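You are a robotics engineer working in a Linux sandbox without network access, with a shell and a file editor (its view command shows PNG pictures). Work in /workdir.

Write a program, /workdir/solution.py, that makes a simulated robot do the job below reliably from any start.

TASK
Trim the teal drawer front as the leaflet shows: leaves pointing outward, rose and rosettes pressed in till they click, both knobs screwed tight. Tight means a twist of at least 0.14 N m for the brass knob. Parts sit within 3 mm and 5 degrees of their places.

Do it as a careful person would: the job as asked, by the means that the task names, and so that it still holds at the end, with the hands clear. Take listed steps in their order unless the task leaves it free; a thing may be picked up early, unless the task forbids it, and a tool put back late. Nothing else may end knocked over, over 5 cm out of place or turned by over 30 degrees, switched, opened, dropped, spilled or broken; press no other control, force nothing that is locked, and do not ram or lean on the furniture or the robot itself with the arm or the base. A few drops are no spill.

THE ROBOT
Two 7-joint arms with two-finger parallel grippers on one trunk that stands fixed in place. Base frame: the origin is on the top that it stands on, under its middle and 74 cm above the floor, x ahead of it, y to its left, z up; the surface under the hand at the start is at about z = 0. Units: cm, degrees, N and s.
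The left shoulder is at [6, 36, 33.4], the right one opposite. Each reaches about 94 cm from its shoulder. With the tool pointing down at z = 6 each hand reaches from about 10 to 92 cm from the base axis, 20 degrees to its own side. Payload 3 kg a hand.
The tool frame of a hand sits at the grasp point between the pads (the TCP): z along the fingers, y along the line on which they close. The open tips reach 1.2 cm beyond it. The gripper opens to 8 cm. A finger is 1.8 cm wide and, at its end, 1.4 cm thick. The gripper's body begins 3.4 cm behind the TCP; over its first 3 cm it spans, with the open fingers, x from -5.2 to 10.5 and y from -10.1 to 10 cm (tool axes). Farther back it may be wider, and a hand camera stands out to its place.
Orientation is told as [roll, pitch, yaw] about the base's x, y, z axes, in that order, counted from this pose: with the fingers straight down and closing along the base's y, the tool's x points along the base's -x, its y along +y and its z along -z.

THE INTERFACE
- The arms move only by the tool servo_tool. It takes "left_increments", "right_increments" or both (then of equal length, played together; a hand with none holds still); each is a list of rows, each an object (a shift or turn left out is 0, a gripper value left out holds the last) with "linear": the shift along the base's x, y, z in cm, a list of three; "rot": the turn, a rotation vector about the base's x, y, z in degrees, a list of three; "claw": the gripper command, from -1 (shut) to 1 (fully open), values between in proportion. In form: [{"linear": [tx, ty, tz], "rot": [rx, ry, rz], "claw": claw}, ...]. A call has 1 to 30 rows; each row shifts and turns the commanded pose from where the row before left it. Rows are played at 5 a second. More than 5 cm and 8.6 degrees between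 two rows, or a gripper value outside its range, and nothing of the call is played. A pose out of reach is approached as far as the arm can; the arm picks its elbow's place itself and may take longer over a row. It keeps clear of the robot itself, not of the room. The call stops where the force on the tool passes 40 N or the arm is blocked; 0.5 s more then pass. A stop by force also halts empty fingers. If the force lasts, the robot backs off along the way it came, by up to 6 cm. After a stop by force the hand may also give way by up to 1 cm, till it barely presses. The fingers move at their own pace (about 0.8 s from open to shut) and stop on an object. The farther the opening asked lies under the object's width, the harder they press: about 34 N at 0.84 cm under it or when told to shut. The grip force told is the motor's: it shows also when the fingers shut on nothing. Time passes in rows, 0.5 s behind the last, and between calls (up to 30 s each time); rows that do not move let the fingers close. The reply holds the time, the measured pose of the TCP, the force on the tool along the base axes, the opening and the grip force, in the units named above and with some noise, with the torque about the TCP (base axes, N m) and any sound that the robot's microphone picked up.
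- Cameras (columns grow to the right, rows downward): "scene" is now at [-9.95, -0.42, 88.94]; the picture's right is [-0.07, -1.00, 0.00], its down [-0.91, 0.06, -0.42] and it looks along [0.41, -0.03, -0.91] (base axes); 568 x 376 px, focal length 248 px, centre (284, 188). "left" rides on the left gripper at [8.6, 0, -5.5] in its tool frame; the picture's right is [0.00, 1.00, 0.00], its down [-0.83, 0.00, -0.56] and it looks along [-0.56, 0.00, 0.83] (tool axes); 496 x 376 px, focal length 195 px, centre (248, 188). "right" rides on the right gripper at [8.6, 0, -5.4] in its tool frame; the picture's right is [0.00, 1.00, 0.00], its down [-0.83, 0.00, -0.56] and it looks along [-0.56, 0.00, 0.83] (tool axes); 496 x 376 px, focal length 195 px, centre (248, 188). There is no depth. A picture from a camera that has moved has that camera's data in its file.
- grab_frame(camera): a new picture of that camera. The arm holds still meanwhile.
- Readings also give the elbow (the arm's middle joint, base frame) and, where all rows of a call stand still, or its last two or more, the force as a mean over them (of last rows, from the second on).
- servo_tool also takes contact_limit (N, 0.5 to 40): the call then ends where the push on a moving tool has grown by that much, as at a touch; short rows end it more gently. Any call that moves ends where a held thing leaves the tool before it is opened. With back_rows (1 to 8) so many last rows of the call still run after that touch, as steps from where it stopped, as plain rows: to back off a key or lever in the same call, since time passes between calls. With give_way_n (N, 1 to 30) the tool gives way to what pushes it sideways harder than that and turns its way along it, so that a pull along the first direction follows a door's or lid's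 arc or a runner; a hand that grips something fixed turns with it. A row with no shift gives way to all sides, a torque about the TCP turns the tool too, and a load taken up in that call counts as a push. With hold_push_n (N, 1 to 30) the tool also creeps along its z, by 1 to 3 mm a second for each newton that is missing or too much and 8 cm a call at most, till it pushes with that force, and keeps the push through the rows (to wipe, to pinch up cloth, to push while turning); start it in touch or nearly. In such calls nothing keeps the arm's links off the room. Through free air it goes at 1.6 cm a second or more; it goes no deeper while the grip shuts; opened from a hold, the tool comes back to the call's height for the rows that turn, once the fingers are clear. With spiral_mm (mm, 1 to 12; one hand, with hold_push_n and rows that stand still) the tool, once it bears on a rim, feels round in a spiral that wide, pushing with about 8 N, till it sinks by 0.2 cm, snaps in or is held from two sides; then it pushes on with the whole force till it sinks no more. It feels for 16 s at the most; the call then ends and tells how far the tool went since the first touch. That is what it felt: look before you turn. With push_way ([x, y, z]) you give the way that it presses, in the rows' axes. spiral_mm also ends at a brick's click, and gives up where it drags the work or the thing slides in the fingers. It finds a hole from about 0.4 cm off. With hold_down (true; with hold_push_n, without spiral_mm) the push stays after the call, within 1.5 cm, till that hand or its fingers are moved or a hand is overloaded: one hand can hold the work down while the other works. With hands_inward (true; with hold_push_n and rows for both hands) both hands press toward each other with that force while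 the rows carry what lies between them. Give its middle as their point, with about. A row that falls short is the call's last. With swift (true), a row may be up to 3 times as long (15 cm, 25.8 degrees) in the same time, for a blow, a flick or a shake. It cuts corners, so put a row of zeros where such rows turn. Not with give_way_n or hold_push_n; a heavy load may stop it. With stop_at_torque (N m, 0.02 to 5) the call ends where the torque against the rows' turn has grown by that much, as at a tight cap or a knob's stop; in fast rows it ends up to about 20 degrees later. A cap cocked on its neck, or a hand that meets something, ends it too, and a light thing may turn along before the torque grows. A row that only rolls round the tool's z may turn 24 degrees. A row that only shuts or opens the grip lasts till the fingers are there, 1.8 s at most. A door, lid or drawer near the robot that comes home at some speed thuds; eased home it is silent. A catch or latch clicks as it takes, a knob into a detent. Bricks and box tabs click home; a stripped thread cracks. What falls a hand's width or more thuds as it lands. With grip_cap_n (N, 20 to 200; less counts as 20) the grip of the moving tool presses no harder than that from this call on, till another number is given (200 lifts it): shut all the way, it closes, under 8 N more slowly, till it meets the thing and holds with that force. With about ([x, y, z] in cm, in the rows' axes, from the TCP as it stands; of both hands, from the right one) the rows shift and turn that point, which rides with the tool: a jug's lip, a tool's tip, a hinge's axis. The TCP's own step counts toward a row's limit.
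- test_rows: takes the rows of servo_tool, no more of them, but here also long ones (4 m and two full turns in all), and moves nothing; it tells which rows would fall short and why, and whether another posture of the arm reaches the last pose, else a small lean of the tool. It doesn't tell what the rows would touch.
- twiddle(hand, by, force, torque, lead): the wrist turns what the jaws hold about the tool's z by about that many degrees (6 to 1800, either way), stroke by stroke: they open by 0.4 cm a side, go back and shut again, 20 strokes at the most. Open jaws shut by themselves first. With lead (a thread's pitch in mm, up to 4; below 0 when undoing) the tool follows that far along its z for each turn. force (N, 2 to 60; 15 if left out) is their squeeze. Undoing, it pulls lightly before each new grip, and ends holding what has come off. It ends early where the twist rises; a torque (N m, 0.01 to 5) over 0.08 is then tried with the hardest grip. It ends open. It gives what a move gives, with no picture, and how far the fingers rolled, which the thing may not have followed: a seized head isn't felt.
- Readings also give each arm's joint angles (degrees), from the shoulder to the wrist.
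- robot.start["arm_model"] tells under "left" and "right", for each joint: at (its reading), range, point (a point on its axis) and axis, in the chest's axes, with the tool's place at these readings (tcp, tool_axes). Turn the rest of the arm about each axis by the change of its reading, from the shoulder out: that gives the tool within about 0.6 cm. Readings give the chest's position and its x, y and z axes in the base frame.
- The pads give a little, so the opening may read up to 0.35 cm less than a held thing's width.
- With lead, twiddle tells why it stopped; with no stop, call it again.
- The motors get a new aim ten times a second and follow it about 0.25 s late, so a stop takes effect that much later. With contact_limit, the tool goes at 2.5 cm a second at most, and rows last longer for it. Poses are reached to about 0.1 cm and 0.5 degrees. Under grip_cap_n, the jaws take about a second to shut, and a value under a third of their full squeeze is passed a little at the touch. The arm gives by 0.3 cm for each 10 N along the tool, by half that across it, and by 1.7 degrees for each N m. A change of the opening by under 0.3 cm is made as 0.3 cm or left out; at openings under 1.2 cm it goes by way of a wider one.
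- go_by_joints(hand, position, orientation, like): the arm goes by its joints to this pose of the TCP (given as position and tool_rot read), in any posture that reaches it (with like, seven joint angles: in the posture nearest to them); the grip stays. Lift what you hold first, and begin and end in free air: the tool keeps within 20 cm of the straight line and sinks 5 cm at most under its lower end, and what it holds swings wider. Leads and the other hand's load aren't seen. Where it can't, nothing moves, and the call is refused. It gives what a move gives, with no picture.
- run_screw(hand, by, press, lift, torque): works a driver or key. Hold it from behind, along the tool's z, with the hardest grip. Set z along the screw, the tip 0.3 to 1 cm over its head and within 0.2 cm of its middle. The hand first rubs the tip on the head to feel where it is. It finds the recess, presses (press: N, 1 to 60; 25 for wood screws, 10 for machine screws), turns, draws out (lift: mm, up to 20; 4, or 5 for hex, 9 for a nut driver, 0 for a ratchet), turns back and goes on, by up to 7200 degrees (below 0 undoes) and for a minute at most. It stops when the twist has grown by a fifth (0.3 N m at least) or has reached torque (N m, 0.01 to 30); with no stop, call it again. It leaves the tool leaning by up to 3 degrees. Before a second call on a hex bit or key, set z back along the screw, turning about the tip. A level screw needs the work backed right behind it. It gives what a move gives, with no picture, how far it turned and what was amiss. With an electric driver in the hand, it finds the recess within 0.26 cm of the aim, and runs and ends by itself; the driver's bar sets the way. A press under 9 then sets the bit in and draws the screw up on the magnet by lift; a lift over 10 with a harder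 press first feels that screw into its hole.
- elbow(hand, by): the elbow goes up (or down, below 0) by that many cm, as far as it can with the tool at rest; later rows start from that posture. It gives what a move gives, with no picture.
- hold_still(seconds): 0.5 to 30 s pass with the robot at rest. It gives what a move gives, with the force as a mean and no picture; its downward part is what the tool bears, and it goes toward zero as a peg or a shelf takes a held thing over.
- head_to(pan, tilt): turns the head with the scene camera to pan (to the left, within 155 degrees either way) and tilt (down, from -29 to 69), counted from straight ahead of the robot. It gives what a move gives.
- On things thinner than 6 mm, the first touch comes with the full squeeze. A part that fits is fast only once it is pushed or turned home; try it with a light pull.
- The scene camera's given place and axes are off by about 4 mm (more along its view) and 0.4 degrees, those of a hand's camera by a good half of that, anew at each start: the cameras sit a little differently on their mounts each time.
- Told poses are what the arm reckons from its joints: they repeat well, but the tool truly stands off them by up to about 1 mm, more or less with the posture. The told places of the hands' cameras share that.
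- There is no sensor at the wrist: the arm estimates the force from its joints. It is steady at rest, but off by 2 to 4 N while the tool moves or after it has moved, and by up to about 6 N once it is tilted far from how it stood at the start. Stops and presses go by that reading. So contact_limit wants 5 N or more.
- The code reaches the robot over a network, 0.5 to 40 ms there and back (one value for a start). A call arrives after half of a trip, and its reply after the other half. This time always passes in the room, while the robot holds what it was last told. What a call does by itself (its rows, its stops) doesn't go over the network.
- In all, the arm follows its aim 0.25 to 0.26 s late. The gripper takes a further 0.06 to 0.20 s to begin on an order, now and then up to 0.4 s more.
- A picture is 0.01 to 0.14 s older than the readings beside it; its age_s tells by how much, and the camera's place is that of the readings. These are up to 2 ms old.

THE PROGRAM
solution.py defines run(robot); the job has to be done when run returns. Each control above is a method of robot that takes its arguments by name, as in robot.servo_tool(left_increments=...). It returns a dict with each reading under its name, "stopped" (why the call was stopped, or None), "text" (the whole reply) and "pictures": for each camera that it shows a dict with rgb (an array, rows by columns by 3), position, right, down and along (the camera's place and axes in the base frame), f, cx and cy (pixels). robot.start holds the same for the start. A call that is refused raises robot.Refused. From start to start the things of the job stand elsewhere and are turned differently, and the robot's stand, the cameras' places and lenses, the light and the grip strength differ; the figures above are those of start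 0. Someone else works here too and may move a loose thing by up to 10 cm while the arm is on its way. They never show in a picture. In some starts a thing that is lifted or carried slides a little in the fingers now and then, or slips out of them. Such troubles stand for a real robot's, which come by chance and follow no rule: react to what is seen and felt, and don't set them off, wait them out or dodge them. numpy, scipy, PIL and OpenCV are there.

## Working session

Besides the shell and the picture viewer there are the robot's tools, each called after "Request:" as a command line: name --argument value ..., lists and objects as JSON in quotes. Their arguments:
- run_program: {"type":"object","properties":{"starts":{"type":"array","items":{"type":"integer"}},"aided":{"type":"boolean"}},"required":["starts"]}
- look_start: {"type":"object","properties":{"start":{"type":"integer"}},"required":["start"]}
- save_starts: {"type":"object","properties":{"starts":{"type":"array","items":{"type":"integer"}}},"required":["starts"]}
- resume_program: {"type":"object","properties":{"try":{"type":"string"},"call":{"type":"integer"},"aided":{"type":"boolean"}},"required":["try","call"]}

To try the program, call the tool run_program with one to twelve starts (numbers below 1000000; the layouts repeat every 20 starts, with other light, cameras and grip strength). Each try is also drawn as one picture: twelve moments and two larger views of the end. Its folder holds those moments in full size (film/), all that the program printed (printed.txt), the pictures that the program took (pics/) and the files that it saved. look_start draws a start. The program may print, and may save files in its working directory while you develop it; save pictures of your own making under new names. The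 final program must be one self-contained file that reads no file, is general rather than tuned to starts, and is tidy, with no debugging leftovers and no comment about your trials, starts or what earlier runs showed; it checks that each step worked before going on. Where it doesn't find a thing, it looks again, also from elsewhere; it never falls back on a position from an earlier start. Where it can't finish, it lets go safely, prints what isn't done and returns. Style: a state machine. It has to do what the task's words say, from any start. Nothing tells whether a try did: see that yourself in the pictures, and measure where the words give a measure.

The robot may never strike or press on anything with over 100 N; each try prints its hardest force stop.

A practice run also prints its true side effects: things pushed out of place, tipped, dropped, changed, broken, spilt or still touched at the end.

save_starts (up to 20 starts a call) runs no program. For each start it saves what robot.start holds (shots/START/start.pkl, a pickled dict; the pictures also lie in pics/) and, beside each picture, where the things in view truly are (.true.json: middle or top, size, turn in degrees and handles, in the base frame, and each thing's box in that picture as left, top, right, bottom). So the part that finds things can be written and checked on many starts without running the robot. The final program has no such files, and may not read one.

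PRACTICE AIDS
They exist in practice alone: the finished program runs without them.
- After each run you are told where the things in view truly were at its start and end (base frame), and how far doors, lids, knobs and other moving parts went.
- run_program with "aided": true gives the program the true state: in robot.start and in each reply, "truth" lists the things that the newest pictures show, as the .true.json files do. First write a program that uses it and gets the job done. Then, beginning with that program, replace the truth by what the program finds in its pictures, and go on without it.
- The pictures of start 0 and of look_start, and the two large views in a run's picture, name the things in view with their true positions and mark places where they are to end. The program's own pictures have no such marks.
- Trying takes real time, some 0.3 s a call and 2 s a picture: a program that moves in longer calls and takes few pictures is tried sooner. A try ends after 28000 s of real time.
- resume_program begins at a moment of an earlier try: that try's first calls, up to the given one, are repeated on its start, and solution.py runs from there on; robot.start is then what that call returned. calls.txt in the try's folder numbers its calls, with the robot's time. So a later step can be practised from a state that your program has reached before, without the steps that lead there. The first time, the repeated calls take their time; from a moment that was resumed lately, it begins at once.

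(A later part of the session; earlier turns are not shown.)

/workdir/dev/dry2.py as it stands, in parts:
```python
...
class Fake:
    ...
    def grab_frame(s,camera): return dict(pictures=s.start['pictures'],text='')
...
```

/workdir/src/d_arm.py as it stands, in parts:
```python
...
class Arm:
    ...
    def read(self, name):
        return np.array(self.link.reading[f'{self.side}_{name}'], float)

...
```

```bash
cd /workdir && sed -n 483,540p runs/025_start41/log.txt | cut -c1-330
```

```text
PLAN knob12 right [ 35.61 -38.58   2.77] [0.  0.  2.6] yaw 90 lean 0 w 3.0 second None seat  berth [26.1  7.7  3.4] cpu 90
387  786.2 servo r 34.03 -42.02 52.0 | 0.0 -0.1 0.0 F 0.7 0.4 -0.3 g 4.29 0.0   
388  787.1 servo l 30.09 -19.94 9.84 | 0.3 -0.1 171.6 F -2.1 -0.4 0.8 g 0.0 33.2   
389  789.2 go_by l 52.8 16.86 34.03 | 3.6 19.0 -90.2 F -0.2 0.3 0.1 g 0.0 33.4 [6, -5, 21, 122, -18, 69, -55]  
390  791.1 go_by l 33.97 42.02 52.0 | 0.1 -0.1 0.2 F 0.1 -0.5 -1.3 g 0.0 33.4 [-12, -47, 0, 132, 0, 95, -12]  
391  792.9 go_by r 47.03 -54.37 46.57 | -29.8 -9.9 0.6 F 0.9 1.5 -0.2 g 4.29 0.1 [0, -31, -12, 135, -38, 64, 4]  
392  794.7 go_by r 58.51 -51.09 37.64 | -49.4 -13.4 30.4 F 2.4 -0.6 0.6 g 4.29 0.1 [15, -16, -27, 138, -77, 34, 21]  
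393  796.3 go_by r 55.62 -39.53 21.49 | -39.4 -5.9 65.9 F 2.1 0.8 1.8 g 4.29 0.0 [15, 0, -27, 142, -114, 4, 37]  
394  797.9 go_by r 35.62 -38.58 11.12 | -0.3 0.0 90.1 F 1.5 1.1 0.1 g 4.29 0.1 [40, 16, -52, 145, -152, -28, 53]  
395   picture p061_knob12
HOVER [-0.15 -0.    0.  ] 0.1 1.0
396  799.2 servo r 35.49 -38.54 8.0 | 0.3 0.0 90.1 F -0.2 -0.1 1.0 g 4.29 0.0   
397  801.1 servo r 35.47 -38.62 5.41 | 0.2 0.0 90.1 F -1.1 1.8 0.8 g 4.29 0.0  {'contact_limit': 10} 
398  802.2 servo r 35.47 -38.64 5.38 | 0.2 0.0 90.0 F -1.1 1.5 0.9 g 2.86 42.8   
399  803.7 servo r 35.47 -38.64 6.6 | 0.2 0.0 90.0 F -1.2 1.4 -3.2 g 2.86 42.9  {'contact_limit': 15} 
400  805.2 servo r 35.44 -38.63 11.2 | -0.4 -0.1 90.0 F 0.6 1.6 -3.1 g 2.86 43.0   
401   picture p062_knob12
HOLES [[-0.02, 0.08, 0.0]]
402  806.6 go_by r 50.14 -26.3 18.98 | -25.6 -8.4 95.2 F 0.7 2.0 -1.2 g 2.86 42.7 [40, 7, -41, 136, -131, -19, 43]  
   REFUSED go_by_joints it found no way there; nothing moved [53.1 -3.4 24.6] [ 50.   6. -24. 135. -77.  -0.  15.]
403  807.9 go_by r 53.53 -13.75 21.99 | -34.8 -12.5 96.4 F 1.4 1.9 -1.0 g 2.86 42.8 [46, 7, -33, 134, -110, -10, 36]  
404  809.5 go_by r 53.09 -3.35 24.64 | -37.0 -15.3 94.7 F -0.2 1.3 -2.5 g 2.86 42.9 [50, 6, -24, 135, -77, 0, 15]  
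405  811.5 go_by r 40.26 11.33 25.08 | -20.8 -15.5 90.0 F -0.5 0.0 -0.5 g 2.86 43.0 [55, 5, -2, 134, -25, 18, -12]  
406  813.4 go_by r 26.19 7.61 11.17 | 0.1 -0.2 90.0 F -0.4 -0.1 -0.4 g 2.86 43.3 [60, 12, 5, 141, -2, 26, -24]  
407   picture p063_knob12
408  815.0 servo r 25.99 7.69 11.25 | 0.1 0.3 90.0 F -0.4 -0.6 -0.3 g 2.86 42.6   
409  816.3 servo r 26.19 7.68 7.44 | -0.3 -0.1 90.0 F -1.2 1.2 -0.3 g 2.86 42.8   
410  817.0 servo r 26.08 7.68 7.41 | -0.3 -0.1 90.0 F -1.0 1.0 -0.7 g 2.86 43.4   
411  819.4 servo r 26.06 7.61 6.6 | 0.2 0.0 90.0 F -1.6 0.6 -4.0 g 2.86 43.0  {'contact_limit': 6} stopped in row 9 (right hand): TOUCH
INSERT [-0.03 -0.06  0.62]
412  842.0 twidd r 26.09 7.74 6.92 | -0.2 0.0 109.6 F 0.5 2.3 0.1 g 0.09 0.1  {'by': 1800, 'lead': 1.0, 'torque': 0.2} fingers rolled: 160.0 | strokes: 2 | stopped: the grip shut on nothing
413  844.0 twidd r 26.09 7.74 6.92 | -0.2 0.0 109.6 F 0.4 2.2 0.1 g 0.09 0.1  {'by': 1800, 'lead': 1.0, 'torque': 0.2} fingers rolled: 0.0 | strokes: 0 | stopped: the jaws are shut, and hold nothing
TROUBLE fasten knob12 Trouble('the knob does not come tight')
414  844.7 servo r 26.09 7.74 6.92 | -0.2 0.0 109.6 F 0.5 2.3 0.1 g 0.09 0.0   
415  846.2 servo r 26.09 7.72 8.96 | -0.2 0.1 109.5 F 0.3 1.0 -1.6 g 0.09 0.0  {'contact_limit': 15} 
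416  847.5 servo r 26.09 7.71 11.98 | -0.2 0.0 109.5 F -0.7 2.4 -0.6 g 0.09 0.1   
417  849.0 servo l 33.99 41.98 51.99 | 0.2 0.0 0.0 F -0.6 -1.7 -0.9 g 7.96 0.1   
418  851.4 go_by r 46.42 -17.18 34.04 | -4.5 2.8 53.2 F -0.5 1.6 -0.5 g 0.09 0.0 [19, -18, 8, 136, -3, 62, -26]  
419  853.0 go_by r 33.99 -41.95 52.05 | 0.0 -0.4 -0.3 F 0.7 0.7 -1.2 g 0.09 0.2 [-12, -48, 0, 132, 0, 95, -12]  
420  855.2 servo r 34.03 -41.94 52.04 | 0.0 0.1 -0.2 F 0.0 0.4 -1.0 g 8.01 0.0   
421   picture p064_knob12
422   picture p065_knob12
423   picture p066_knob12
FOUND [(0.39, [27.8, 12.3, 3.5]), (0.38, [27.7, 12.3, 3.8]), (0.38, [27.6, 12.2, 3.7])]
424  860.4 go_by l 40.11 19.26 30.87 | -10.7 -11.6 -75.7 F 0.4 0.8 -0.5 g 7.96 0.1 [-3, -28, 22, 148, 28, 65, -75]  
425  862.5 go_by l 26.64 11.11 11.61 | 0.1 -21.9 -134.9 F 0.6 0.4 0.8 g 7.96 0.1 [8, -9, 40, 165, 56, 34, -138]  
426   picture p067_knob12
427  867.4 go_by l 28.98 11.13 11.63 | 0.1 -22.1 -45.2 F -1.1 0.5 -1.3 g 7.96 0.0 [147, 9, -83, 159, 127, 1, -106]  
428   picture p068_knob12
429  870.7 go_by l 25.62 3.2 15.76 | -24.8 0.7 -2.9 F -0.3 1.5 -1.9 g 7.96 0.0 [66, -10, -1, 164, 71, 12, -6]  
430  873.7 go_by l 28.92 13.48 11.61 | 0.1 -21.8 44.8 F -2.4 -3.3 0.5 g 7.96 0.1 [-17, -28, 83, 168, 17, 24, 92]  
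431   picture p069_knob12
432  881.0 go_by l 26.63 13.45 11.59 | 0.3 -22.1 135.0 F -0.5 -0.3 2.2 g 7.96 0.1 [43, -3, 4, 158, 2, 47, -179]  
433   picture p070_knob12
EXAMINED 4 [(0.55, [28.08, 11.63, 3.99], 110), (0.41, [27.65, 12.43, 2.72], 18)] 
COST 10.3
PLAN knob12 right [28.74 10.72  4.41] [ 1.04 -0.    1.79] yaw 126 lean 10 w 3.0 second (3.0, array([0. , 0. , 2.6])) tray  berth [ 35.6 -31.5   2.8] cpu 120
434  907.6 servo r 34.02 -41.94 52.03 | 0.0 0.1 -0.2 F -0.2 0.1 -0.8 g 4.29 0.1   
```

```bash
cd /workdir && sed -n 401,430p runs/025_start46/log.txt | cut -c1-330; echo; sed -n 523,550p runs/025_start48/log.txt | cut -c1-300; echo; sed -n 670,730p runs/025_start48/log.txt | cut -c1-330
```

```text
PLAN knob11 left [ 40.48 -31.55   2.74] [0.  0.  2.6] yaw -120 lean 0 w 3.0 second None seat  berth [ 30.9 -22.7   3.3] cpu 48
320  518.5 servo l 34.01 41.96 52.03 | 0.0 0.2 0.0 F -1.0 -0.6 0.4 g 4.31 0.1   
321  520.3 go_by r 46.79 -19.12 32.65 | 0.2 0.0 0.1 F 0.4 1.3 1.3 g 0.0 32.6 [23, -18, -1, 139, 0, 59, 22]  
322  522.0 go_by r 34.0 -42.01 51.97 | 0.1 -0.2 0.1 F 2.1 -0.1 0.3 g 0.0 33.2 [-12, -47, 0, 132, 0, 95, -12]  
323  524.3 go_by l 58.27 10.9 42.66 | 0.1 0.2 -59.9 F -0.9 0.0 0.5 g 4.31 0.1 [21, 3, 5, 101, 0, 76, -34]  
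324  526.4 go_by l 40.48 -31.58 11.14 | 0.0 0.2 -120.3 F -1.2 0.3 1.2 g 4.31 0.2 [62, 54, 2, 69, -2, 58, -56]  
325   picture p057_knob11
HOVER [0.15 0.22 0.  ] -0.0 0.91
326  527.8 servo l 40.68 -31.32 7.91 | 0.1 -0.3 -119.6 F -0.6 -0.1 0.5 g 4.31 0.0   
327  528.5 servo l 40.57 -31.33 8.01 | -0.1 0.0 -120.0 F -0.8 -0.1 -0.7 g 4.31 0.1   
328  529.2 servo l 40.61 -31.31 8.01 | -0.1 0.0 -120.0 F -0.6 0.2 -0.7 g 4.31 0.1   
329  531.2 servo l 40.63 -31.34 5.32 | -0.1 0.0 -120.0 F -0.3 -1.1 0.7 g 4.31 0.0  {'contact_limit': 10} 
330  532.6 servo l 40.62 -31.34 5.31 | -0.1 0.0 -120.0 F -0.3 -1.1 0.7 g 2.83 43.1   
331  534.1 servo l 40.66 -31.33 6.5 | -0.1 0.0 -120.0 F -1.3 -0.5 -0.4 g 2.83 42.9  {'contact_limit': 15} 
332  535.7 servo l 40.66 -31.33 11.11 | -0.1 0.0 -120.0 F -1.9 -0.6 0.0 g 2.83 43.3   
333   picture p058_knob11
HOLES [[0.02, -0.05, 0.0]]
334  537.5 servo l 30.87 -22.7 11.1 | 0.1 -0.1 -119.9 F -0.6 0.0 0.6 g 2.83 43.0   
335   picture p059_knob11
336  538.3 servo l 31.08 -22.52 11.17 | 0.1 -0.1 -119.9 F -1.0 -0.7 0.3 g 2.83 43.3   
337  539.6 servo l 31.01 -22.45 7.34 | 0.1 -0.1 -119.9 F -1.4 0.9 -0.2 g 2.83 43.1   
338  540.4 servo l 31.01 -22.52 7.31 | 0.1 -0.1 -119.9 F -1.3 1.1 0.3 g 2.83 43.1   
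339  543.2 servo l 31.05 -22.5 6.52 | -0.1 0.0 -119.9 F -1.2 1.0 -3.2 g 2.83 43.1  {'contact_limit': 6} stopped in row 12 (left hand): TOUCH
INSERT [0.   0.01 0.61]
340  566.8 twidd l 31.02 -22.53 6.8 | -0.1 0.0 -110.6 F -0.9 0.9 1.4 g 0.06 0.1  {'by': 1800, 'lead': 1.0, 'torque': 0.2} fingers rolled: 170.0 | strokes: 2 | stopped: the grip shut on nothing
341  568.8 twidd l 31.02 -22.53 6.8 | -0.1 0.0 -110.6 F -0.9 0.9 1.3 g 0.06 0.0  {'by': 1800, 'lead': 1.0, 'torque': 0.2} fingers rolled: 0.0 | strokes: 0 | stopped: the jaws are shut, and hold nothing
TROUBLE fasten knob11 Trouble('the knob does not come tight')
342  569.5 servo l 31.01 -22.53 6.8 | -0.1 0.0 -110.6 F -0.8 0.9 1.3 g 0.06 0.0   
343  571.0 servo l 31.06 -22.47 8.76 | -0.1 0.0 -110.6 F -1.8 0.6 -0.2 g 0.06 0.1  {'contact_limit': 15} 
344  572.4 servo l 31.04 -22.48 11.81 | -0.1 0.0 -110.6 F -1.3 -0.1 1.3 g 0.06 0.0   

PLAN knob11 left [ 35.52 -33.45   2.73] [0.  0.  2.6] yaw 0 lean 0 w 3.0 second None seat  berth [ 26.1 -17.8   3.3] cpu 90
426  704.5 servo l 34.02 42.02 52.0 | -0.2 0.1 0.0 F 0.3 -1.1 0.5 g 4.25 0.1   
427  706.9 go_by r 44.4 -12.39 32.21 | 11.2 6.7 4.8 F 1.0 -0.2 0.5 g 0.0 24.1 [42, -15, -14, 137, 11, 60, 19]  
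428  709.1 go_by r 34.01 -41.97 52.05 | 0.0 -0.2 -0.1 F 0.2 0.0 0.7 g 0.0 23.9 [-11, -47, 0, 132, 0, 95, -12]  
429  712.1 go_by l 57.21 9.4 42.58 | 2.9 -1.1 -0.2 F 0.6 -0.7 1.6 g 4.25 0.1 [21, 3, 8, 101, -4, 76, 29]  
430  714.3 go_by l 35.48 -33.39 11.08 | 0.0 -0.2 0.1 F 1.9 -2.2 1.0 g 4.25 0.1 [62, 53, 8, 71, -7, 57, 71]  
431   picture p073_knob11
HOVER [-0.11 -0.15  0.  ] 0.2 0.56
432  716.5 servo l 35.44 -33.66 8.02 | 0.0 0.4 0.2 F 1.2 -0.2 0.7 g 4.25 0.0   
433  717.2 servo l 35.42 -33.65 8.0 | 0.0 -0.1 0.2 F 1.2 -0.4 0.4 g 4.25 0.0   
434  717.9 servo l 35.43 -33.65 8.01 | 0.0 -0.1 0.2 F 1.3 -0.3 0.4 g 4.25 0.0   
435  719.8 servo l 35.44 -33.57 5.37 | 0.0 -0.1 0.1 F -0.5 -0.6 1.8 g 4.25 0.1  {'contact_limit': 10} 
436  720.9 servo l 35.43 -33.57 5.36 | -0.1 -0.1 0.2 F -0.3 -0.6 1.7 g 2.88 31.8   
437  722.4 servo l 35.46 -33.57 6.55 | -0.1 -0.1 0.2 F 1.3 -0.2 1.3 g 2.74 32.4  {'contact_limit': 15} 
438  723.9 servo l 35.42 -33.52 11.11 | 0.0 0.4 0.1 F 1.0 -0.8 -1.2 g 2.74 31.7   
439   picture p074_knob11
HOLES [[-0.02, 0.04, 0.0]]
440  726.3 servo l 26.12 -17.86 11.21 | 0.1 -0.2 0.2 F 0.5 -0.8 -0.2 g 2.74 31.9   
441   picture p075_knob11
442  727.1 servo l 26.14 -17.74 11.22 | 0.1 0.2 0.2 F 0.2 0.2 -1.3 g 2.74 32.5   
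443  728.5 servo l 26.23 -17.83 8.01 | 0.1 -0.5 0.2 F 0.7 3.8 13.9 g 2.74 32.4   
444  729.2 servo l 26.28 -17.91 7.95 | -0.1 -0.2 0.2 F 0.8 3.7 19.0 g 2.75 31.8   
445  729.9 servo l 26.23 -17.94 7.92 | -0.4 -0.3 0.2 F 1.6 1.8 23.4 g 2.75 31.9   
TROUBLE insert knob11 Trouble('the left arm falls short of [ 26. -18.   7.]')
446  731.0 servo l 26.2 -18.0 7.7 | -0.4 -0.3 0.2 F 1.0 -0.8 3.4 g 2.82 32.3  {'contact_limit': 8} stopped in row 3 (left hand): TOUCH
447  731.9 servo l 26.2 -17.99 7.69 | -0.4 -0.3 0.2 F 0.8 -0.5 2.1 g 4.01 0.1   
448  733.4 servo l 26.15 -17.99 9.67 | -0.4 -0.3 0.2 F 0.3 -0.6 0.2 g 4.01 0.1  {'contact_limit': 15} 
449  734.7 servo l 26.12 -17.95 12.68 | -0.4 -0.3 0.2 F 1.8 -0.7 0.2 g 4.01 0.1   

PLAN knob12 right [ 35.39 -33.56   2.73] [0.  0.  2.6] yaw 90 lean 0 w 3.0 second None seat  berth [25.8 12.6  3.3] cpu 108
552 1063.6 servo r 34.02 -42.02 51.99 | 0.0 0.0 -0.1 F 2.3 -0.2 0.7 g 4.29 0.0   
553 1064.3 servo l 27.41 -16.47 9.85 | 0.2 -0.4 -118.8 F 1.5 0.1 0.8 g 0.0 21.8   
554 1066.3 go_by l 50.78 16.63 34.29 | 10.9 8.5 -55.3 F 0.7 -1.1 -0.2 g 0.0 22.3 [15, -10, 13, 128, -13, 64, -23]  
555 1068.3 go_by l 33.95 41.98 52.03 | -0.1 0.0 -0.1 F 1.3 -2.1 -0.5 g 0.0 22.5 [-11, -47, -1, 132, 0, 96, -12]  
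556 1070.0 go_by r 47.71 -52.56 46.37 | -29.1 -10.7 0.8 F 1.6 -0.1 2.1 g 4.29 0.2 [3, -31, -13, 135, -38, 65, 7]  
557 1071.6 go_by r 59.48 -46.74 37.31 | -48.4 -16.3 31.9 F 2.0 -1.6 1.7 g 4.29 0.0 [19, -16, -26, 138, -76, 34, 26]  
558 1073.2 go_by r 55.42 -33.34 21.25 | -38.1 -10.3 67.6 F 2.5 0.2 -0.8 g 4.29 0.2 [27, 0, -32, 142, -114, 3, 44]  
559 1074.8 go_by r 35.4 -33.51 11.1 | -0.1 0.1 90.0 F 3.3 -0.5 0.4 g 4.29 0.1 [50, 16, -53, 145, -152, -28, 63]  
560   picture p088_knob12
HOVER [ 0.03 -0.03  0.  ] -179.8 0.94
561 1076.2 servo r 35.41 -33.59 7.96 | 0.1 0.0 90.5 F 0.7 0.0 2.3 g 4.29 0.0   
562 1078.1 servo r 35.46 -33.64 5.27 | 0.1 0.1 90.0 F 1.0 -0.4 1.9 g 4.29 0.1  {'contact_limit': 10} 
563 1079.0 servo r 35.47 -33.64 5.28 | 0.1 0.1 90.0 F 1.0 -0.1 1.9 g 2.86 31.7   
564 1080.5 servo r 35.4 -33.62 6.5 | 0.1 0.1 90.0 F 1.7 0.0 -0.7 g 2.82 32.0  {'contact_limit': 15} 
565 1082.0 servo r 35.46 -33.65 11.08 | 0.1 -0.1 90.0 F 0.8 -0.4 -1.0 g 2.82 31.8   
566   picture p089_knob12
HOLES [[0.05, 0.14, 0.0]]
567 1083.9 go_by r 47.12 -22.85 12.19 | -17.7 3.9 120.7 F 1.0 0.0 -0.6 g 2.82 32.1 [48, 18, -41, 136, -130, -19, 22]  
   REFUSED go_by_joints it found no way there; nothing moved [38.9 13.8 14.2] [  29.   23.   27.  125.  -47.   25. -146.]
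   REFUSED go_by_joints it found no way there; nothing moved [49.6 -1.3 12.1] [ 38.  21.  -7. 130. -89.   3. -62.]
568 1085.7 go_by r 49.97 -11.41 11.77 | -20.6 17.0 149.5 F 0.8 0.2 0.1 g 2.82 32.4 [43, 19, -24, 134, -106, -8, -23]  
569 1087.3 go_by r 49.62 -1.33 12.17 | -10.9 27.8 178.9 F 3.5 0.4 -0.1 g 2.77 32.1 [37, 20, -6, 130, -88, 3, -62]  
570 1090.0 go_by r 38.9 13.83 14.25 | 9.9 15.2 -119.2 F 2.8 -0.8 -1.7 g 2.77 32.2 [26, 24, 29, 125, -49, 25, -144]  
571 1091.6 go_by r 25.83 12.76 11.04 | -0.1 0.0 -89.8 F 2.3 -0.8 0.8 g 2.77 32.3 [24, 25, 42, 131, -30, 34, -182]  
572   picture p090_knob12
573 1092.4 servo r 25.93 12.97 11.07 | -0.1 0.0 -89.9 F 1.2 -0.7 -0.1 g 2.77 31.6   
574 1093.7 servo r 25.94 12.85 7.41 | -0.1 0.0 -89.9 F 0.9 -2.2 3.3 g 2.77 31.4   
575 1094.5 servo r 25.93 12.85 7.41 | 0.1 -0.1 -89.5 F 0.6 -4.5 6.1 g 2.77 32.3   
576 1095.2 servo r 25.93 12.85 7.41 | 0.1 -0.1 -89.5 F 0.7 -4.4 5.6 g 2.77 32.5   
577 1096.3 servo r 25.93 12.86 7.41 | 0.1 -0.2 -89.4 F 0.5 -3.9 3.7 g 2.77 32.5  {'contact_limit': 6} stopped in row 3 (right hand): TOUCH
INSERT [-0.02 -0.07  1.53]
578 1101.0 servo r 25.86 12.78 7.43 | 0.2 0.7 -89.9 F 1.6 -0.4 2.2 g 2.77 31.8  {'hold_push_n': 10, 'push_way': [0, 0, -1], 'spiral_mm': 4} the right tool went since the first touch: [-0.04, -0.11, 0.0] | stopped in row 3 (right hand): it sank and bears again, or is held from two sides; the commanded pose is now the measured one
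SPIRAL [-0.09 -0.15  1.55]
579 1101.7 servo r 25.87 12.79 7.43 | 0.1 0.2 -89.8 F 0.0 -4.9 5.2 g 2.77 31.9   
580 1102.5 servo r 25.92 12.87 7.42 | 0.1 0.1 -89.9 F 0.5 -5.2 5.8 g 2.77 32.5   
581 1103.2 servo r 25.93 12.88 7.42 | 0.1 0.1 -89.8 F -0.6 -5.7 8.5 g 2.77 31.3   
582 1104.3 servo r 25.92 12.87 7.42 | 0.1 0.1 -89.8 F 2.5 -2.7 3.1 g 2.77 32.8  {'contact_limit': 6} stopped in row 3 (right hand): TOUCH
INSERT [-0.03 -0.06  1.54]
583 1111.1 servo r 26.06 12.82 7.43 | -0.3 0.2 -90.4 F 2.8 -0.5 1.1 g 2.77 31.8  {'hold_push_n': 10, 'push_way': [0, 0, -1], 'spiral_mm': 7} the right tool went since the first touch: [0.14, -0.04, -0.01] | stopped in row 3 (right hand): it sank and bears again, or is held from two sides; the commanded pose is now the measured o
SPIRAL [ 0.11 -0.11  1.55]
584 1176.1 twidd r 26.03 12.61 7.1 | 0.7 0.3 -41.7 F 1.7 -0.1 2.9 g 4.39 0.1  {'by': 1800, 'lead': 1.0, 'torque': 0.2} fingers rolled: 1210.0 | strokes: 7
585 1237.9 twidd r 26.07 12.56 6.95 | 0.4 0.8 -72.4 F 1.2 0.4 1.0 g 4.37 0.0  {'by': 1800, 'lead': 1.0, 'torque': 0.2} fingers rolled: 930.0 | strokes: 6
586 1259.0 twidd r 26.06 12.61 6.98 | -0.1 -0.9 94.6 F 0.7 0.2 1.4 g 4.27 0.0  {'by': 1800, 'lead': 1.0, 'torque': 0.2} fingers rolled: 2.0 | strokes: 2 | stopped: the twist at the wrist rose to the torque asked for
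587 1260.3 servo r 26.06 12.6 6.98 | -0.1 -0.9 94.6 F 0.8 0.2 1.4 g 3.97 0.1   
588 1261.8 servo r 26.07 12.58 8.98 | -0.1 -1.0 94.6 F 1.8 -0.4 1.0 g 3.97 0.1  {'contact_limit': 15} 
589 1263.1 servo r 26.04 12.58 11.97 | -0.1 -1.0 94.6 F 1.9 -1.2 -0.8 g 3.97 0.1   
590   picture p091_knob12
CHECK [ 0.18 -0.18  0.  ] 0.0 0.96 
591 1264.3 servo r 26.04 12.59 11.95 | -0.1 -0.9 94.6 F 2.0 -1.2 -0.7 g 0.0 25.2   
592 1265.5 servo r 25.96 12.85 8.93 | -0.1 -0.9 94.6 F 2.8 -1.8 2.5 g 0.0 25.3   
593 1268.6 servo r 26.0 12.87 7.83 | -0.1 -0.9 94.6 F 0.6 0.0 1.6 g 0.0 24.7  {'contact_limit': 6} stopped in row 13 (right hand): TOUCH
594 1269.5 servo r 25.93 12.79 9.81 | -0.1 -0.9 94.6 F 1.0 -1.5 -1.1 g 0.0 24.4   
FEEL -0.0
595 1271.0 servo r 25.91 12.78 9.86 | -0.1 -1.4 94.6 F 1.9 -1.7 0.4 g 7.99 0.1   
596 1273.1 go_by r 33.63 -2.47 17.06 | -0.1 22.0 -0.2 F 1.6 -1.5 1.4 g 7.99 0.1 [50, 4, -4, 138, 19, 55, 32]  
597   picture p092_knob12
REVIEW rose 1.0 [ 0.11 -0.09  0.  ]
REVIEW leaf 0.98 [ 0.07 -0.19  0.  ]
REVIEW leaf 1.0 [0.13 0.07 0.  ]
REVIEW rosette 0.91 [ 0.11 -0.07  0.  ]
```

```bash
cd /workdir && cat > dev/kn.py <<'E'
import glob,re,sys
for f in sorted(glob.glob('runs/%s/log.txt'%sys.argv[1])):
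    L=open(f).read().split('\n')
    for i,l in enumerate(L):
        if ' twidd ' in l and ' twidd ' not in L[i-1]:
            j=i-1
            ins=L[j]; prev=L[j-1]
            g=[x for x in L[max(0,i-40):i] if x.startswith('HOLES')]
            p=prev.split(); t=l.split()
            print(f.split('/')[1], t[3], ins[:28].ljust(28), ' '.join(p[4:7]), '|', ' '.join(p[8:11]), 'F',' '.join(p[12:15]), 'g',p[16],p[17], '->', ' '.join(t[4:7]), '|',' '.join(t[8:11]), l[l.find('rolled'):][:70].replace('strokes','s'))
E
python3 dev/kn.py '025*'; cat src/a2_parts.py | sed -n 1,110p
```

```text
025_start40 l INSERT [ 0.09 -0.02  0.65]   25.93 -17.84 6.54 | 0.0 -0.2 90.0 F 3.3 -2.1 -1.5 g 2.86 37.1 -> 25.95 -17.62 6.29 | -0.1 -0.5 59.5 rolled: 930.0 | s: 6
025_start40 r SPIRAL [-0.26  0.13  1.09]   25.78 12.86 7.05 | -0.9 -0.3 -29.6 F 0.7 -0.2 0.2 g 2.81 36.8 -> 25.97 12.76 7.02 | -1.0 -0.2 -60.4 rolled: 930.0 | s: 6
025_start41 l INSERT [ 0.   -0.02  0.6 ]   26.1 -22.67 6.57 | 0.2 0.1 -0.4 F -1.0 -0.6 1.4 g 2.86 42.7 -> 25.98 -22.64 6.19 | 0.6 0.4 59.0 rolled: 1200.0 | s: 7
025_start41 r INSERT [-0.03 -0.06  0.62]   26.06 7.61 6.6 | 0.2 0.0 90.0 F -1.6 0.6 -4.0 g 2.86 43.0 -> 26.09 7.74 6.92 | -0.2 0.0 109.6 rolled: 160.0 | s: 2 | stopped: the grip shut on nothing
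025_start41 r INSERT [-0.05  0.02  0.67]   25.98 7.81 6.59 | 0.1 0.0 0.2 F 0.2 1.0 1.1 g 2.84 42.5 -> 26.1 7.77 6.31 | 0.5 0.1 -71.5 rolled: 970.0 | s: 6
025_start42 l SPIRAL [-0.17  0.12  0.6 ]   30.8 -17.7 6.58 | 0.1 -0.5 0.4 F -0.6 -0.5 -0.2 g 2.88 34.2 -> 30.88 -17.66 6.36 | -1.0 -0.2 69.8 rolled: 1190.0 | s: 7
025_start42 r SPIRAL [ 0.14 -0.13  0.61]   31.08 12.72 6.53 | 0.0 0.1 0.1 F -1.2 1.9 0.9 g 2.88 33.9 -> 30.95 12.66 6.37 | 0.6 0.5 -70.7 rolled: 970.0 | s: 6
025_start43 l INSERT [ 0.01 -0.02  0.62]   26.03 -12.8 6.54 | 0.4 0.1 0.1 F 1.3 -1.0 1.3 g 2.86 38.1 -> 25.91 -12.63 6.3 | -0.6 -0.8 59.0 rolled: 1200.0 | s: 7
025_start43 r SPIRAL [-0.02  0.03  0.87]   26.01 17.8 6.83 | 0.4 -0.2 -150.4 F 5.0 -2.1 3.7 g 2.83 37.8 -> 26.05 17.64 6.6 | -0.1 0.5 -60.5 rolled: 1170.0 | s: 7
025_start44 l INSERT [ 0.   -0.04  0.62]   30.65 -7.7 6.57 | 0.0 0.0 0.2 F 0.5 1.6 0.7 g 2.88 35.9 -> 30.91 -7.56 6.38 | -0.4 -0.6 69.8 rolled: 1190.0 | s: 7
025_start44 r INSERT [-0.03 -0.03  0.62]   31.11 22.78 6.56 | 0.1 0.0 -0.4 F 0.5 -1.5 -1.7 g 2.88 35.9 -> 31.02 22.78 6.31 | 0.3 0.6 -60.9 rolled: 960.0 | s: 6
025_start45 l INSERT [ 0.   -0.02  0.63]   30.76 -12.67 6.62 | 0.0 0.4 0.2 F 0.9 -1.2 2.8 g 2.87 41.0 -> 30.95 -12.68 6.31 | -0.6 -0.3 69.1 rolled: 1190.0 | s: 7
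025_start45 r INSERT [-0.01 -0.04  0.55]   30.77 17.78 6.46 | -0.4 0.1 0.0 F -0.2 -0.7 1.0 g 2.84 41.2 -> 30.99 17.8 6.21 | -0.2 0.7 -60.2 rolled: 960.0 | s: 6
025_start46 l INSERT [0.   0.01 0.61]      31.05 -22.5 6.52 | -0.1 0.0 -119.9 F -1.2 1.0 -3.2 g 2.83 43.1 -> 31.02 -22.53 6.8 | -0.1 0.0 -110.6 rolled: 170.0 | s: 2 | stopped: the grip shut on nothing
025_start46 l INSERT [-0.08 -0.07  0.58]   30.95 -22.42 6.48 | 0.4 -0.2 -90.0 F -1.3 -0.3 -0.2 g 2.83 42.8 -> 30.93 -22.6 6.15 | -0.5 -0.1 69.7 rolled: 1100.0 | s: 7
025_start46 r INSERT [ 0.   -0.01  0.61]   30.93 7.62 6.52 | 0.0 -0.1 60.0 F 1.4 0.3 4.3 g 2.83 43.3 -> 31.11 7.62 6.35 | 0.2 0.4 -80.2 rolled: 1040.0 | s: 7
025_start47 l INSERT [-0.02 -0.    0.62]   30.94 -17.7 6.52 | 0.0 0.2 -0.2 F -1.1 0.3 2.9 g 2.87 38.1 -> 30.9 -17.64 6.35 | -0.3 0.1 69.4 rolled: 1190.0 | s: 7
025_start47 r INSERT [-0.04  0.01  0.63]   31.01 12.7 6.58 | -0.4 0.0 0.1 F -0.2 0.3 3.2 g 2.87 38.3 -> 31.07 12.65 6.43 | 0.0 0.5 -71.0 rolled: 970.0 | s: 6
025_start48 l INSERT [-0.03  0.    0.56]   26.09 -17.81 6.49 | -0.3 0.1 -179.9 F -0.1 -0.8 -0.5 g 2.86 31.9 -> 25.97 -17.67 6.14 | -0.6 -0.2 59.6 rolled: 1020.0 | s: 7
025_start48 r SPIRAL [ 0.11 -0.11  1.55]   26.06 12.82 7.43 | -0.3 0.2 -90.4 F 2.8 -0.5 1.1 g 2.77 31.8 -> 26.03 12.61 7.1 | 0.7 0.3 -41.7 rolled: 1210.0 | s: 7
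025_start49 l INSERT [-0.01 -0.02  0.57]   31.06 -7.69 6.49 | -0.3 0.0 0.6 F 0.9 -1.3 3.0 g 2.85 31.1 -> 31.0 -7.64 5.96 | 0.2 0.1 69.2 rolled: 1190.0 | s: 7
025_start49 r INSERT [-0.   -0.01  0.64]   30.91 22.78 6.62 | -0.3 0.2 0.4 F -0.4 0.3 -0.8 g 2.86 31.2 -> 30.96 22.75 6.35 | 0.0 1.0 -60.2 rolled: 960.0 | s: 6
025_start51 l INSERT [-0.   -0.05  0.62]   31.0 -22.62 6.61 | 0.2 0.0 -0.4 F -0.8 -1.8 -0.3 g 2.88 27.1 -> 30.92 -22.61 6.4 | 0.2 0.0 69.5 rolled: 1190.0 | s: 7
025_start51 r INSERT [ 0.15 -0.03  0.63]   30.92 7.68 6.59 | 0.1 -0.2 -0.4 F 0.4 1.1 -0.7 g 2.88 27.0 -> 31.06 7.54 6.5 | -0.2 0.8 -80.8 rolled: 980.0 | s: 6
025_start53 l INSERT [-0.07 -0.06  0.64]   25.92 -17.61 6.64 | -0.1 0.0 0.4 F 0.2 0.1 -0.8 g 2.88 34.1 -> 25.92 -17.69 6.39 | 0.5 0.5 60.3 rolled: 1200.0 | s: 7
025_start53 r SPIRAL [-0.13 -0.13  0.62]   26.01 12.61 6.62 | -0.3 0.5 90.7 F 0.8 -1.9 2.1 g 2.88 34.2 -> 26.12 12.68 6.4 | 0.0 -0.7 -69.9 rolled: 1060.0 | s: 7
# ---------------------------------------------------------------- the parts and their places

def lathe(*rings):
    """Points of a round body, from (radius, height) pairs."""
    angles = np.radians(np.arange(0, 360, 10))
    return np.array([(r * np.cos(a), r * np.sin(a), z) for r, z in rings for a in angles])


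def mirrored(*points):
    return np.array([(x, side * y, z) for x, y, z in points for side in (1, -1)])


def moulding(length):
    """A bar, and the row of beads on it."""
    ends = (length / 2, -length / 2)
    beads = lathe(*[(0.38, end - np.sign(end) * 0.25) for end in ends], *[(0.15, end) for end in ends])[::3, ::-1]
    return mirrored(*product(ends, [0.7], (0, 0.9))), beads + 0.98 * UP


def sample_surface(piece, density):
    """Points spread evenly over a convex body, and the outward normals there."""
    hull = ConvexHull(piece)
    normals = hull.equations[:, :3]
    order = np.lexsort((np.arctan2(normals[:, 1], normals[:, 0]), normals[:, 2].round(2)))
    a, b, c = np.moveaxis(piece[hull.simplices[order]], 1, 0)
    areas = np.cumsum(np.linalg.norm(np.cross(b - a, c - a), axis=1)) / 2
    faces = np.searchsorted(areas, np.arange(0.5 / density, areas[-1], 1 / density))
    u, v = (np.arange(len(faces))[:, None] * step % 1 for step in (0.7549, 0.5698))
    return a[faces] + np.sqrt(u) * ((1 - v) * (b - a)[faces] + v * (c - a)[faces]), normals[order][faces]


@dataclass(eq=False)
class Kind:
    """A sort of part. Its frame lies in its foot, midway between its pins, with x along it."""
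    name: str
    pieces: tuple
    height: float
    fixing: str
    pins: tuple = (0,)
    grips: tuple = (0,)
    waist: float = 0.45
    pin_length: float = 0.8

    def __post_init__(self):
        self.body = np.vstack(self.pieces)
        self.length, self.width, _ = np.ptp(self.body, axis=0)
        self.round = len(self.pins) == 1
        self.pin_roots = np.outer(self.pins, [1.0, 0, 0])
        self.pin_bodies = [root + lathe((0.25, 0), (0.25, -self.pin_length))[::4] for root in self.pin_roots]
        self.shell = np.vstack([self.body, *self.pin_bodies] + [sample_surface(piece, 4)[0] for piece in self.pieces])
        self.corners = self.shell[ConvexHull(self.shell).vertices]

    def pinches(self, up):
        """Where jaws can hold it with this side up: (point between them, line on which they close, width)."""
        x, y, z = np.eye(3)
        spots = [along * x + self.waist * z for along in self.grips]
        if self.round:
            pairs = product(spots, [spin(yaw) @ y for yaw in range(0, 180, 30)] + [z])
        elif self is LEAF:
            pairs = [*product(spots, (x, y)), (0.6 * y - 0.2 * x, z), (-0.6 * y - 0.2 * x, z)]
        else:
            level = unit(np.cross(up, x))
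            pairs = product(spots, (y, z) if np.abs(level).max() > 0.98 else (y, z, level))
        for spot, line in pairs:
            span = ((self.corners if self.round else self.body) - spot) @ line
            yield spot + line * (span.max() + span.min()) / 2, line, round(np.ptp(span), 2)


LEAF_RIM = ((2.2, 0.12), (1.0, 0.6), (-0.4, 1.1), (-0.9, 1.15), (-2.7, 0.5))
LEAF_BODY = mirrored(*[(x, y, z) for x, y in LEAF_RIM for z in (0, 0.8)], (1, 0.4, 1.05), (-1.4, 0.6, 1.1))
LEAF = Kind('leaf', (LEAF_BODY,), 1.2, 'set', (-1.3, 1.3), (-0.7,))
LONG = Kind('long moulding', moulding(16), 1.4, 'set', (-5.8, 5.8), (0, 2, -2, 4, -4, 7.3, -7.3))
SHORT = Kind('short moulding', moulding(8), 1.4, 'set', (-1.8, 1.8), (0, 1.9, -1.9, 3.2, -3.2))
ROSE = Kind('rose', (lathe((2.3, 0), (2.3, 0.9), (2.05, 1.7), (1.2, 2.45)),), 2.6, 'click', waist=0.6)
ROSETTE = Kind('rosette', (lathe((1.5, 0), (1.5, 0.9), (1.25, 1.4), (0.7, 1.8)),), 1.9, 'click', waist=0.6)
KNOB_BODY = (lathe((1.1, 0), (1.1, 0.25), (0.58, 0.8)), lathe((0.58, 0.8), (0.58, 1.4)),
             lathe((0.58, 1.4), (1.5, 1.95), (1.5, 2.95), (0.8, 3.22)))
KNOB = Kind('knob', KNOB_BODY, 3.3, 'screw', waist=2.4, pin_length=0.9)
CAST_KINDS = (LEAF, LONG, SHORT, ROSE, ROSETTE)

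# The leaflet's steps in their order: kind, place on the front (x across it, y along it) and turn.
LEAFLET = ((ROSE, 0, 0, 0), (LEAF, 0, -5.6, -90), (LEAF, 0, 5.6, 90),
           (ROSETTE, -6, 10, 0), (ROSETTE, -6, -10, 0), (ROSETTE, 6, 10, 0), (ROSETTE, 6, -10, 0),
           (LONG, -6, 0, 90), (LONG, 6, 0, 90), (SHORT, 0, -10, 0), (SHORT, 0, 10, 0),
           (KNOB, 0, -15.2, 0), (KNOB, 0, 15.2, 0))


@dataclass(eq=False)
class Part:
    kind: Kind
    pose: Pose

    @property
    def centre(self):
        return self.pose(self.kind.height / 2 * UP)

    @property
    def upright(self):
        return self.pose.R[2, 2] > 0.99

    def sits_in(self, berth):
        """Whether the pins are in the holes that they take at this pose."""
        off = self.pose(self.kind.pin_roots) - berth(self.kind.pin_roots)
        return self.pose.R[2, 2] > 0.97 and (np.abs(off) < [0.45, 0.45, self.kind.pin_length - 0.3]).all()

    def distance(self, points):
        """How far points lie outside the part's footprint, seen from above."""
        reach = (self.kind.length - self.kind.width) / 2
        middle = (self.kind.body[:, 0].max() + self.kind.body[:, 0].min()) / 2
        ends = self.pose([(middle - reach, 0, 0), (middle + reach, 0, 0)])[:, :2]
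```

```bash
cd /workdir && python3 dev/kn.py '02[0-4]*' | cut -c1-200 | head -70; ls runs/025_start41 runs/025_start41/film | grep -v pkl
```

```text
020_start1 r INSERT [-0.04 -0.01  0.6 ]   25.93 7.7 6.53 | -0.3 0.3 -0.1 F -0.9 0.5 0.3 g 2.87 42.5 -> 25.94 7.64 6.22 | 0.5 0.6 -70.5 rolled: 970.0 | s: 6
020_start1 l INSERT [-0.01 -0.05  0.6 ]   25.87 -22.67 6.51 | 0.1 -0.2 -0.1 F 1.3 1.6 2.3 g 2.87 42.7 -> 25.73 -22.53 5.9 | -0.6 0.1 58.8 rolled: 1200.0 | s: 7
020_start2 r INSERT [-0.01 -0.04  0.54]   31.21 12.57 6.4 | -0.3 0.0 119.7 F 1.2 -2.6 1.3 g 2.85 32.1 -> 31.15 12.63 6.02 | -0.7 0.4 -71.1 rolled: 1090.0 | s: 7
020_start2 l INSERT [-0.05 -0.    0.6 ]   30.89 -17.83 6.4 | -0.1 -0.2 -150.6 F 0.0 -0.3 -0.5 g 2.83 31.7 -> 30.94 -17.71 6.15 | 0.6 -0.3 69.1 rolled: 1040.0 | s: 7
020_start3 r INSERT [ 0.05 -0.06  0.63]   26.02 17.7 6.68 | 0.2 0.0 150.4 F 1.6 0.9 0.0 g 2.83 38.6 -> 25.91 17.69 6.23 | -0.7 0.2 -60.6 rolled: 1110.0 | s: 7
020_start3 l INSERT [ 0.02 -0.03  0.62]   25.96 -12.84 6.58 | 0.1 -0.1 0.3 F 0.9 0.4 0.0 g 2.87 39.8 -> 25.92 -12.68 6.28 | -0.1 -0.1 59.6 rolled: 1200.0 | s: 7
020_start4 r INSERT [-0.01  0.03  0.56]   30.9 22.7 6.44 | 0.0 -0.2 0.0 F 1.5 -0.5 0.0 g 2.85 27.2 -> 31.04 22.65 6.1 | -0.3 0.3 -60.6 rolled: 960.0 | s: 6
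020_start4 l INSERT [ 0.02 -0.04  0.62]   30.87 -7.73 6.54 | 0.1 0.1 -0.1 F 0.5 -0.3 1.2 g 2.88 27.3 -> 30.89 -7.62 6.28 | 0.5 -0.2 69.3 rolled: 1190.0 | s: 7
runs/025_start41:
calls.txt
film
film.png
log.txt
pics
printed.txt
solution.py

runs/025_start41/film:
00_0s.png
01_31s.png
02_70s.png
03_106s.png
04_157s.png
05_225s.png
06_300s.png
07_432s.png
08_602s.png
09_842s.png
10_959s.png
11_1183s.png
```

View /workdir/runs/025_start41/film/09_842s.png

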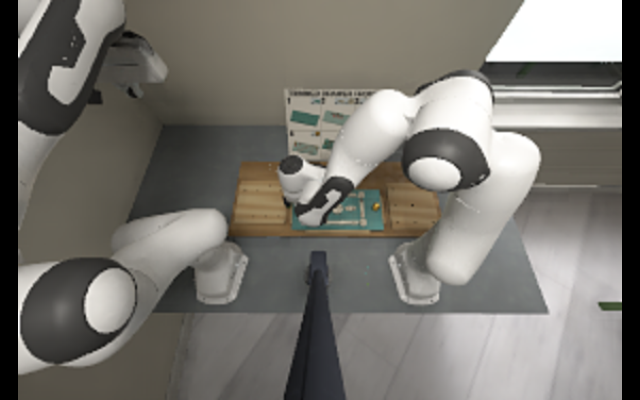

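```bash
cd /workdir && sed -n 405,416p runs/025_start41/calls.txt | cut -c1-250; sed -n 336,343p runs/025_start46/calls.txt | cut -c1-250; cat dev/mkx.sh dev/mk.sh; ls dev
```

```text
405 811.5 s go_by_joints
406 813.4 s go_by_joints
407 813.4 s grab_frame
408 815.0 s servo_tool
409 816.3 s servo_tool
410 817.0 s servo_tool
411 819.4 s servo_tool
412 842.0 s twiddle
413 844.0 s twiddle
414 844.7 s servo_tool
415 846.2 s servo_tool
416 847.5 s servo_tool
336 538.3 s servo_tool
337 539.6 s servo_tool
338 540.4 s servo_tool
339 543.2 s servo_tool
340 566.8 s twiddle
341 568.8 s twiddle
342 569.5 s servo_tool
343 571.0 s servo_tool
cd /workdir; cat src/a_head.py src/a2_parts.py src/b_kin.py src/c_vision.py src/c2_parts.py $(ls src/c3*.py 2>/dev/null) src/d_arm.py src/d2_plan.py src/e_job.py dev/dbg.py "$@" > solution.py
python3 -c "import ast;ast.parse(open('/workdir/solution.py').read())"
cd /workdir; cat src/a_head.py src/a2_parts.py src/b_kin.py src/c_vision.py src/c2_parts.py $(ls src/c3*.py 2>/dev/null) src/d_arm.py src/d2_plan.py src/e_job.py > solution.py
[ "$1" = clean ] || cat dev/dbg.py $2 >> solution.py
python3 -c "import ast;ast.parse(open('/workdir/solution.py').read())"
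base.py
col2.py
colors.py
consts.py
data.py
dbg.py
drops.py
dry.py
dry2.py
ep.py
exp.py
exp2.py
fits.pkl
g1.py
g2.py
groove.py
k1.py
k2.py
k3.py
kin.py
kin2.py
kin3.py
kn.py
lib.py
mk.sh
mkx.sh
p1.py
p2.py
p3.py
p4.py
p5.py
pr.sh
s1.py
s2.py
s3.py
s4.py
s5.py
s6.py
s7.py
s8.py
show.py
slip.py
st.py
stats.py
survey.py
t1.py
t2.py
t3.py
t4.py
t5.py
t6.py
t7.py
t8.py
v1.py
v2.py
w1.py
```

```bash
cd /workdir && cp solution.py dev/last_full.py && cat > solution.py <<'E'
def show(robot, tag, side='right'):
    r = robot.grab_frame(camera=side)
    ks = [t for t in r.get('truth', []) if 'knob' in t['name']]
    print(tag, [(t['centre'], t['yaw'], t['tilt']) for t in ks])
def run(robot):
    s = robot.start
    print(s['text'][:900])
    show(robot, 'before')
    r = robot.hold_still(seconds=1); print(r['right_position'], r['right_contact_force'], r['right_ft_torque'])
    r = robot.twiddle(hand='right', by=150, lead=1.0, torque=0.2); print(r['right_position'], r['right_tool_rot'], r['right_finger_gap'], r['text'][-300:])
    show(robot, 'after 150')
    r = robot.hold_still(seconds=2)
    show(robot, 'later')
E
```

```text
(no output)
```

Request:
resume_program --try "025_start41" --call 411 --aided true

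```text
start 41: the program ran to its end; ended at 849 s after 6 calls; force stops 0; side effects: none; picture: runs/026_start41/film.png
truly, at the start (base frame, cm): long beaded moulding middle [28.5, 31.0, 3.0], turned 0.0 degrees; long beaded moulding middle [28.5, 26.0, 3.0], turned 0.0 degrees; short beaded moulding middle [24.5, 21.0, 3.0], turned 0.0 degrees; short beaded moulding middle [24.5, 16.0, 3.0], turned 0.0 degrees; cast leaf middle [35.3, 21.0, 2.9], turned 0.0 degrees; cast leaf middle [35.3, 16.0, 2.9], turned 0.0 degrees; small cast rosette middle [20.5, -31.5, 3.3], turned -90.0 degrees; small cast rosette middle [28.0, -31.5, 3.3], turned -90.0 degrees; large cast rose middle [28.0, -38.5, 3.6], turned -90.0 degrees; brass knob middle [35.5, -31.5, 3.9], turned -90.0 degrees; brass knob middle [35.5, -38.5, 3.9], turned -90.0 degrees; drawer front leaflet middle [61.0, -7.5, 13.3], turned -90.0 degrees; trim carrying board middle [32.5, -7.5, 1.4], turned -90.0 degrees
truly, at the end (base frame, cm): long beaded moulding middle [20.0, -7.4, 3.6], turned -90.0 degrees; long beaded moulding middle [32.0, -7.5, 3.6], turned 90.0 degrees; short beaded moulding middle [25.9, -17.5, 3.6], turned 180.0 degrees; short beaded moulding middle [26.1, 2.6, 3.6], turned 180.0 degrees; cast leaf middle [26.0, -2.0, 3.5], turned 90.0 degrees; cast leaf middle [25.9, -12.9, 3.5], turned -90.0 degrees; small cast rosette middle [19.9, -17.4, 3.9], turned -90.0 degrees; small cast rosette middle [31.9, -17.5, 3.9], turned -90.0 degrees; small cast rosette middle [32.0, 2.5, 3.9], turned -90.0 degrees; small cast rosette middle [20.0, 2.6, 3.9], turned -90.0 degrees; large cast rose middle [26.0, -7.5, 4.2], turned -90.0 degrees; brass knob middle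 [25.9, -22.7, 4.5], turned -21.0 degrees; brass knob middle [26.1, 7.7, 5.1], turned 120.0 degrees; drawer front middle [26.0, -7.5, 2.4], turned -90.0 degrees; trim carrying board middle [32.5, -7.5, 1.4], turned -90.0 degrees; drawer front leaflet middle [61.0, -7.5, 13.3], turned -90.0 degrees
clock: 837.8
left_position: [33.98, 41.97, 51.98]
left_tool_rot: [0.0, -0.1, -0.1]
left_contact_force: [0.1, -0.4, -0.9]
left_ft_torque: [0.04, 0.08, 0.07]
left_finger_gap: 0.0
left_finger_force: 29.0
left_joint angles: [-11.6, -47.4, -0.3, 132.0, -0.2, 95.3, -11.9]
left_elbow: [-11.31, 32.51, 60.88]
right_position: [26.16, 7.65, 6.83]
right_tool_rot: [-0.1, -0.1, 89.9]
right_contact_force: [-0.1, 0.4, 1.1]
right_ft_torque: [-0.21, 0.05, 0.08]
right_finger_gap: 2.86
right_finger_force: 42.9
right_joint angles: [61.0, 19.0, 3.7, 140.6, -3.5, 20.3, -22.1]
right_elbow: [14.31, -19.9, 60.61]
right joints allow a turn about the tool's z of: [180.0, -230.0]
chest position: [-0.01, 0.02, 33.39]
chest axes: [[1.0, 0.0, 0.0], [0.0, 1.0, 0.0], [0.0, 0.0, 1.0]]
head pan, tilt: [0.0, 65.0]
stopped in row 9 (right hand): the force on the tool changed by as much as was asked; the commanded pose now li
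before [([25.9, -22.6, 4.5], -21.0, 0), ([26.1, 7.8, 5.3], -90.0, 0)]
[26.16, 7.65, 6.82] [0.1, 0.2, 1.0] [-0.22, 0.03, 0.1]
[26.11, 7.74, 6.78] [-0.1, 0.1, -60.1] 4.49 nger_gap: 4.49
right_finger_force: 0.1
right_joint angles: [81.7, 19.9, -14.4, 140.0, 13.8, 21.3, 115.4]
right_elbow: [10.69, -18.2, 60.4]
chest position: [-0.01, 0.02, 33.39]
chest axes: [[1.0, 0.0, 0.0], [0.0, 1.0, 0.0], [0.0, 0.0, 1.0]]
head pan, tilt: [0.0, 65.0]
fingers rolled: 150.0
strokes: 2
after 150 [([25.9, -22.7, 4.5], -21.0, 0), ([26.1, 7.7, 5.1], 120.0, 0)]
later [([25.9, -22.7, 4.5], -21.0, 0), ([26.1, 7.7, 5.1], 120.0, 0)]
```

```bash
cd /workdir && for d in runs/025_start*; do echo -n "$d snaps $(grep -c 'heard.*snap' $d/log.txt) torque $(grep -c 'torque asked' $d/log.txt) crack $(grep -c -i 'crack' $d/log.txt) | "; grep -o 'heard[^|]*' $d/log.txt | sed 's/[0-9.]*//g' | sort | uniq -c | tr '\n' ';' | cut -c1-300; echo; done; grep -h "TROUBLE" runs/02[0-5]*/log.txt | sed 's/[0-9]//g; s/\[.*\]//' | awk '{$3="";print}' | sort | uniq -c | sort -rn | head -30
```

```text
runs/025_start40 snaps 5 torque 2 crack 0 |       5 heard: snap ;

runs/025_start41 snaps 5 torque 2 crack 0 |       5 heard: snap ;

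runs/025_start42 snaps 5 torque 2 crack 0 |       5 heard: snap ;

runs/025_start43 snaps 5 torque 2 crack 0 |       5 heard: snap ;

runs/025_start44 snaps 5 torque 2 crack 0 |       5 heard: snap ;

runs/025_start45 snaps 5 torque 2 crack 0 |       5 heard: snap ;

runs/025_start46 snaps 5 torque 2 crack 0 |       5 heard: snap ;

runs/025_start47 snaps 5 torque 2 crack 0 |       5 heard: snap ;

runs/025_start48 snaps 5 torque 2 crack 0 |       5 heard: snap ;

runs/025_start49 snaps 5 torque 2 crack 0 |       5 heard: snap ;

runs/025_start51 snaps 5 torque 2 crack 0 |       5 heard: snap ;

runs/025_start53 snaps 5 torque 2 crack 0 |       5 heard: snap ;

     29 TROUBLE grasp  Trouble('the fingers met something above the short moulding')
     25 TROUBLE grasp  Trouble('the fingers met something above the long moulding')
     17 TROUBLE recover  Trouble('the right hand does not come free')
     11 TROUBLE grasp  Trouble('the fingers met something above the leaf')
      7 TROUBLE grasp  Trouble('the fingers met something above the knob')
      5 TROUBLE lift  Trouble('the part slipped out of the right hand')
      5 TROUBLE lift  Trouble('the part slipped out of the left hand')
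      3 TROUBLE grasp  Trouble('the fingers missed the long moulding')
      3 TROUBLE choose  Trouble('no hand can take the short moulding to its place')
      2 TROUBLE insert  Trouble('the left arm falls short of ')
      2 TROUBLE hand_over  Trouble('the right arm does not reach ')
      2 TROUBLE grasp  Trouble('the fingers missed the knob')
      2 TROUBLE fasten  Trouble('the knob does not come tight')
      2 TROUBLE carry  Trouble('the part slipped out of the right hand')
      2 TROUBLE carry  Trouble('the part slipped out of the left hand')
      1 TROUBLE recover  Trouble('the part slipped out of the right hand')
      1 TROUBLE recover  Trouble('the left arm was stopped: stopped (left hand): the force on the tool passed its limit at N (the readings are from after the stop); the commanded pose is now the measured one')
      1 TROUBLE lift  Trouble('the rosette does not come up')
      1 TROUBLE inspect  Trouble('the top of the short moulding is . cm off')
      1 TROUBLE insert  Trouble('the right arm falls short of ')
      1 TROUBLE insert  Trouble('the pins of the short moulding do not find their holes')
      1 TROUBLE hand_over  Trouble('the left arm does not reach ')
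      1 TROUBLE hand_over  Trouble('the fingers missed the short moulding')
      1 TROUBLE grasp  Trouble('the fingers missed the short moulding')
      1 TROUBLE grasp  Trouble('the fingers missed the rosette')
      1 TROUBLE drag  Trouble('the right arm was stopped: stopped in row (right hand): the force on the tool passed its limit at N (the readings are from after the stop); the commanded pose is now the measured one')
      1 TROUBLE choose  Trouble('no hand can take the rosette to its place')
      1 TROUBLE choose  Trouble('no hand can take the leaf to its place')
      1 TROUBLE choose  Trouble('no hand can take the knob to its place')
      1 TROUBLE carry  Trouble('the left arm was stopped: stopped (left hand): the force on the tool passed its limit at N (the readings are from after the stop); the commanded pose is now the measured one')
```

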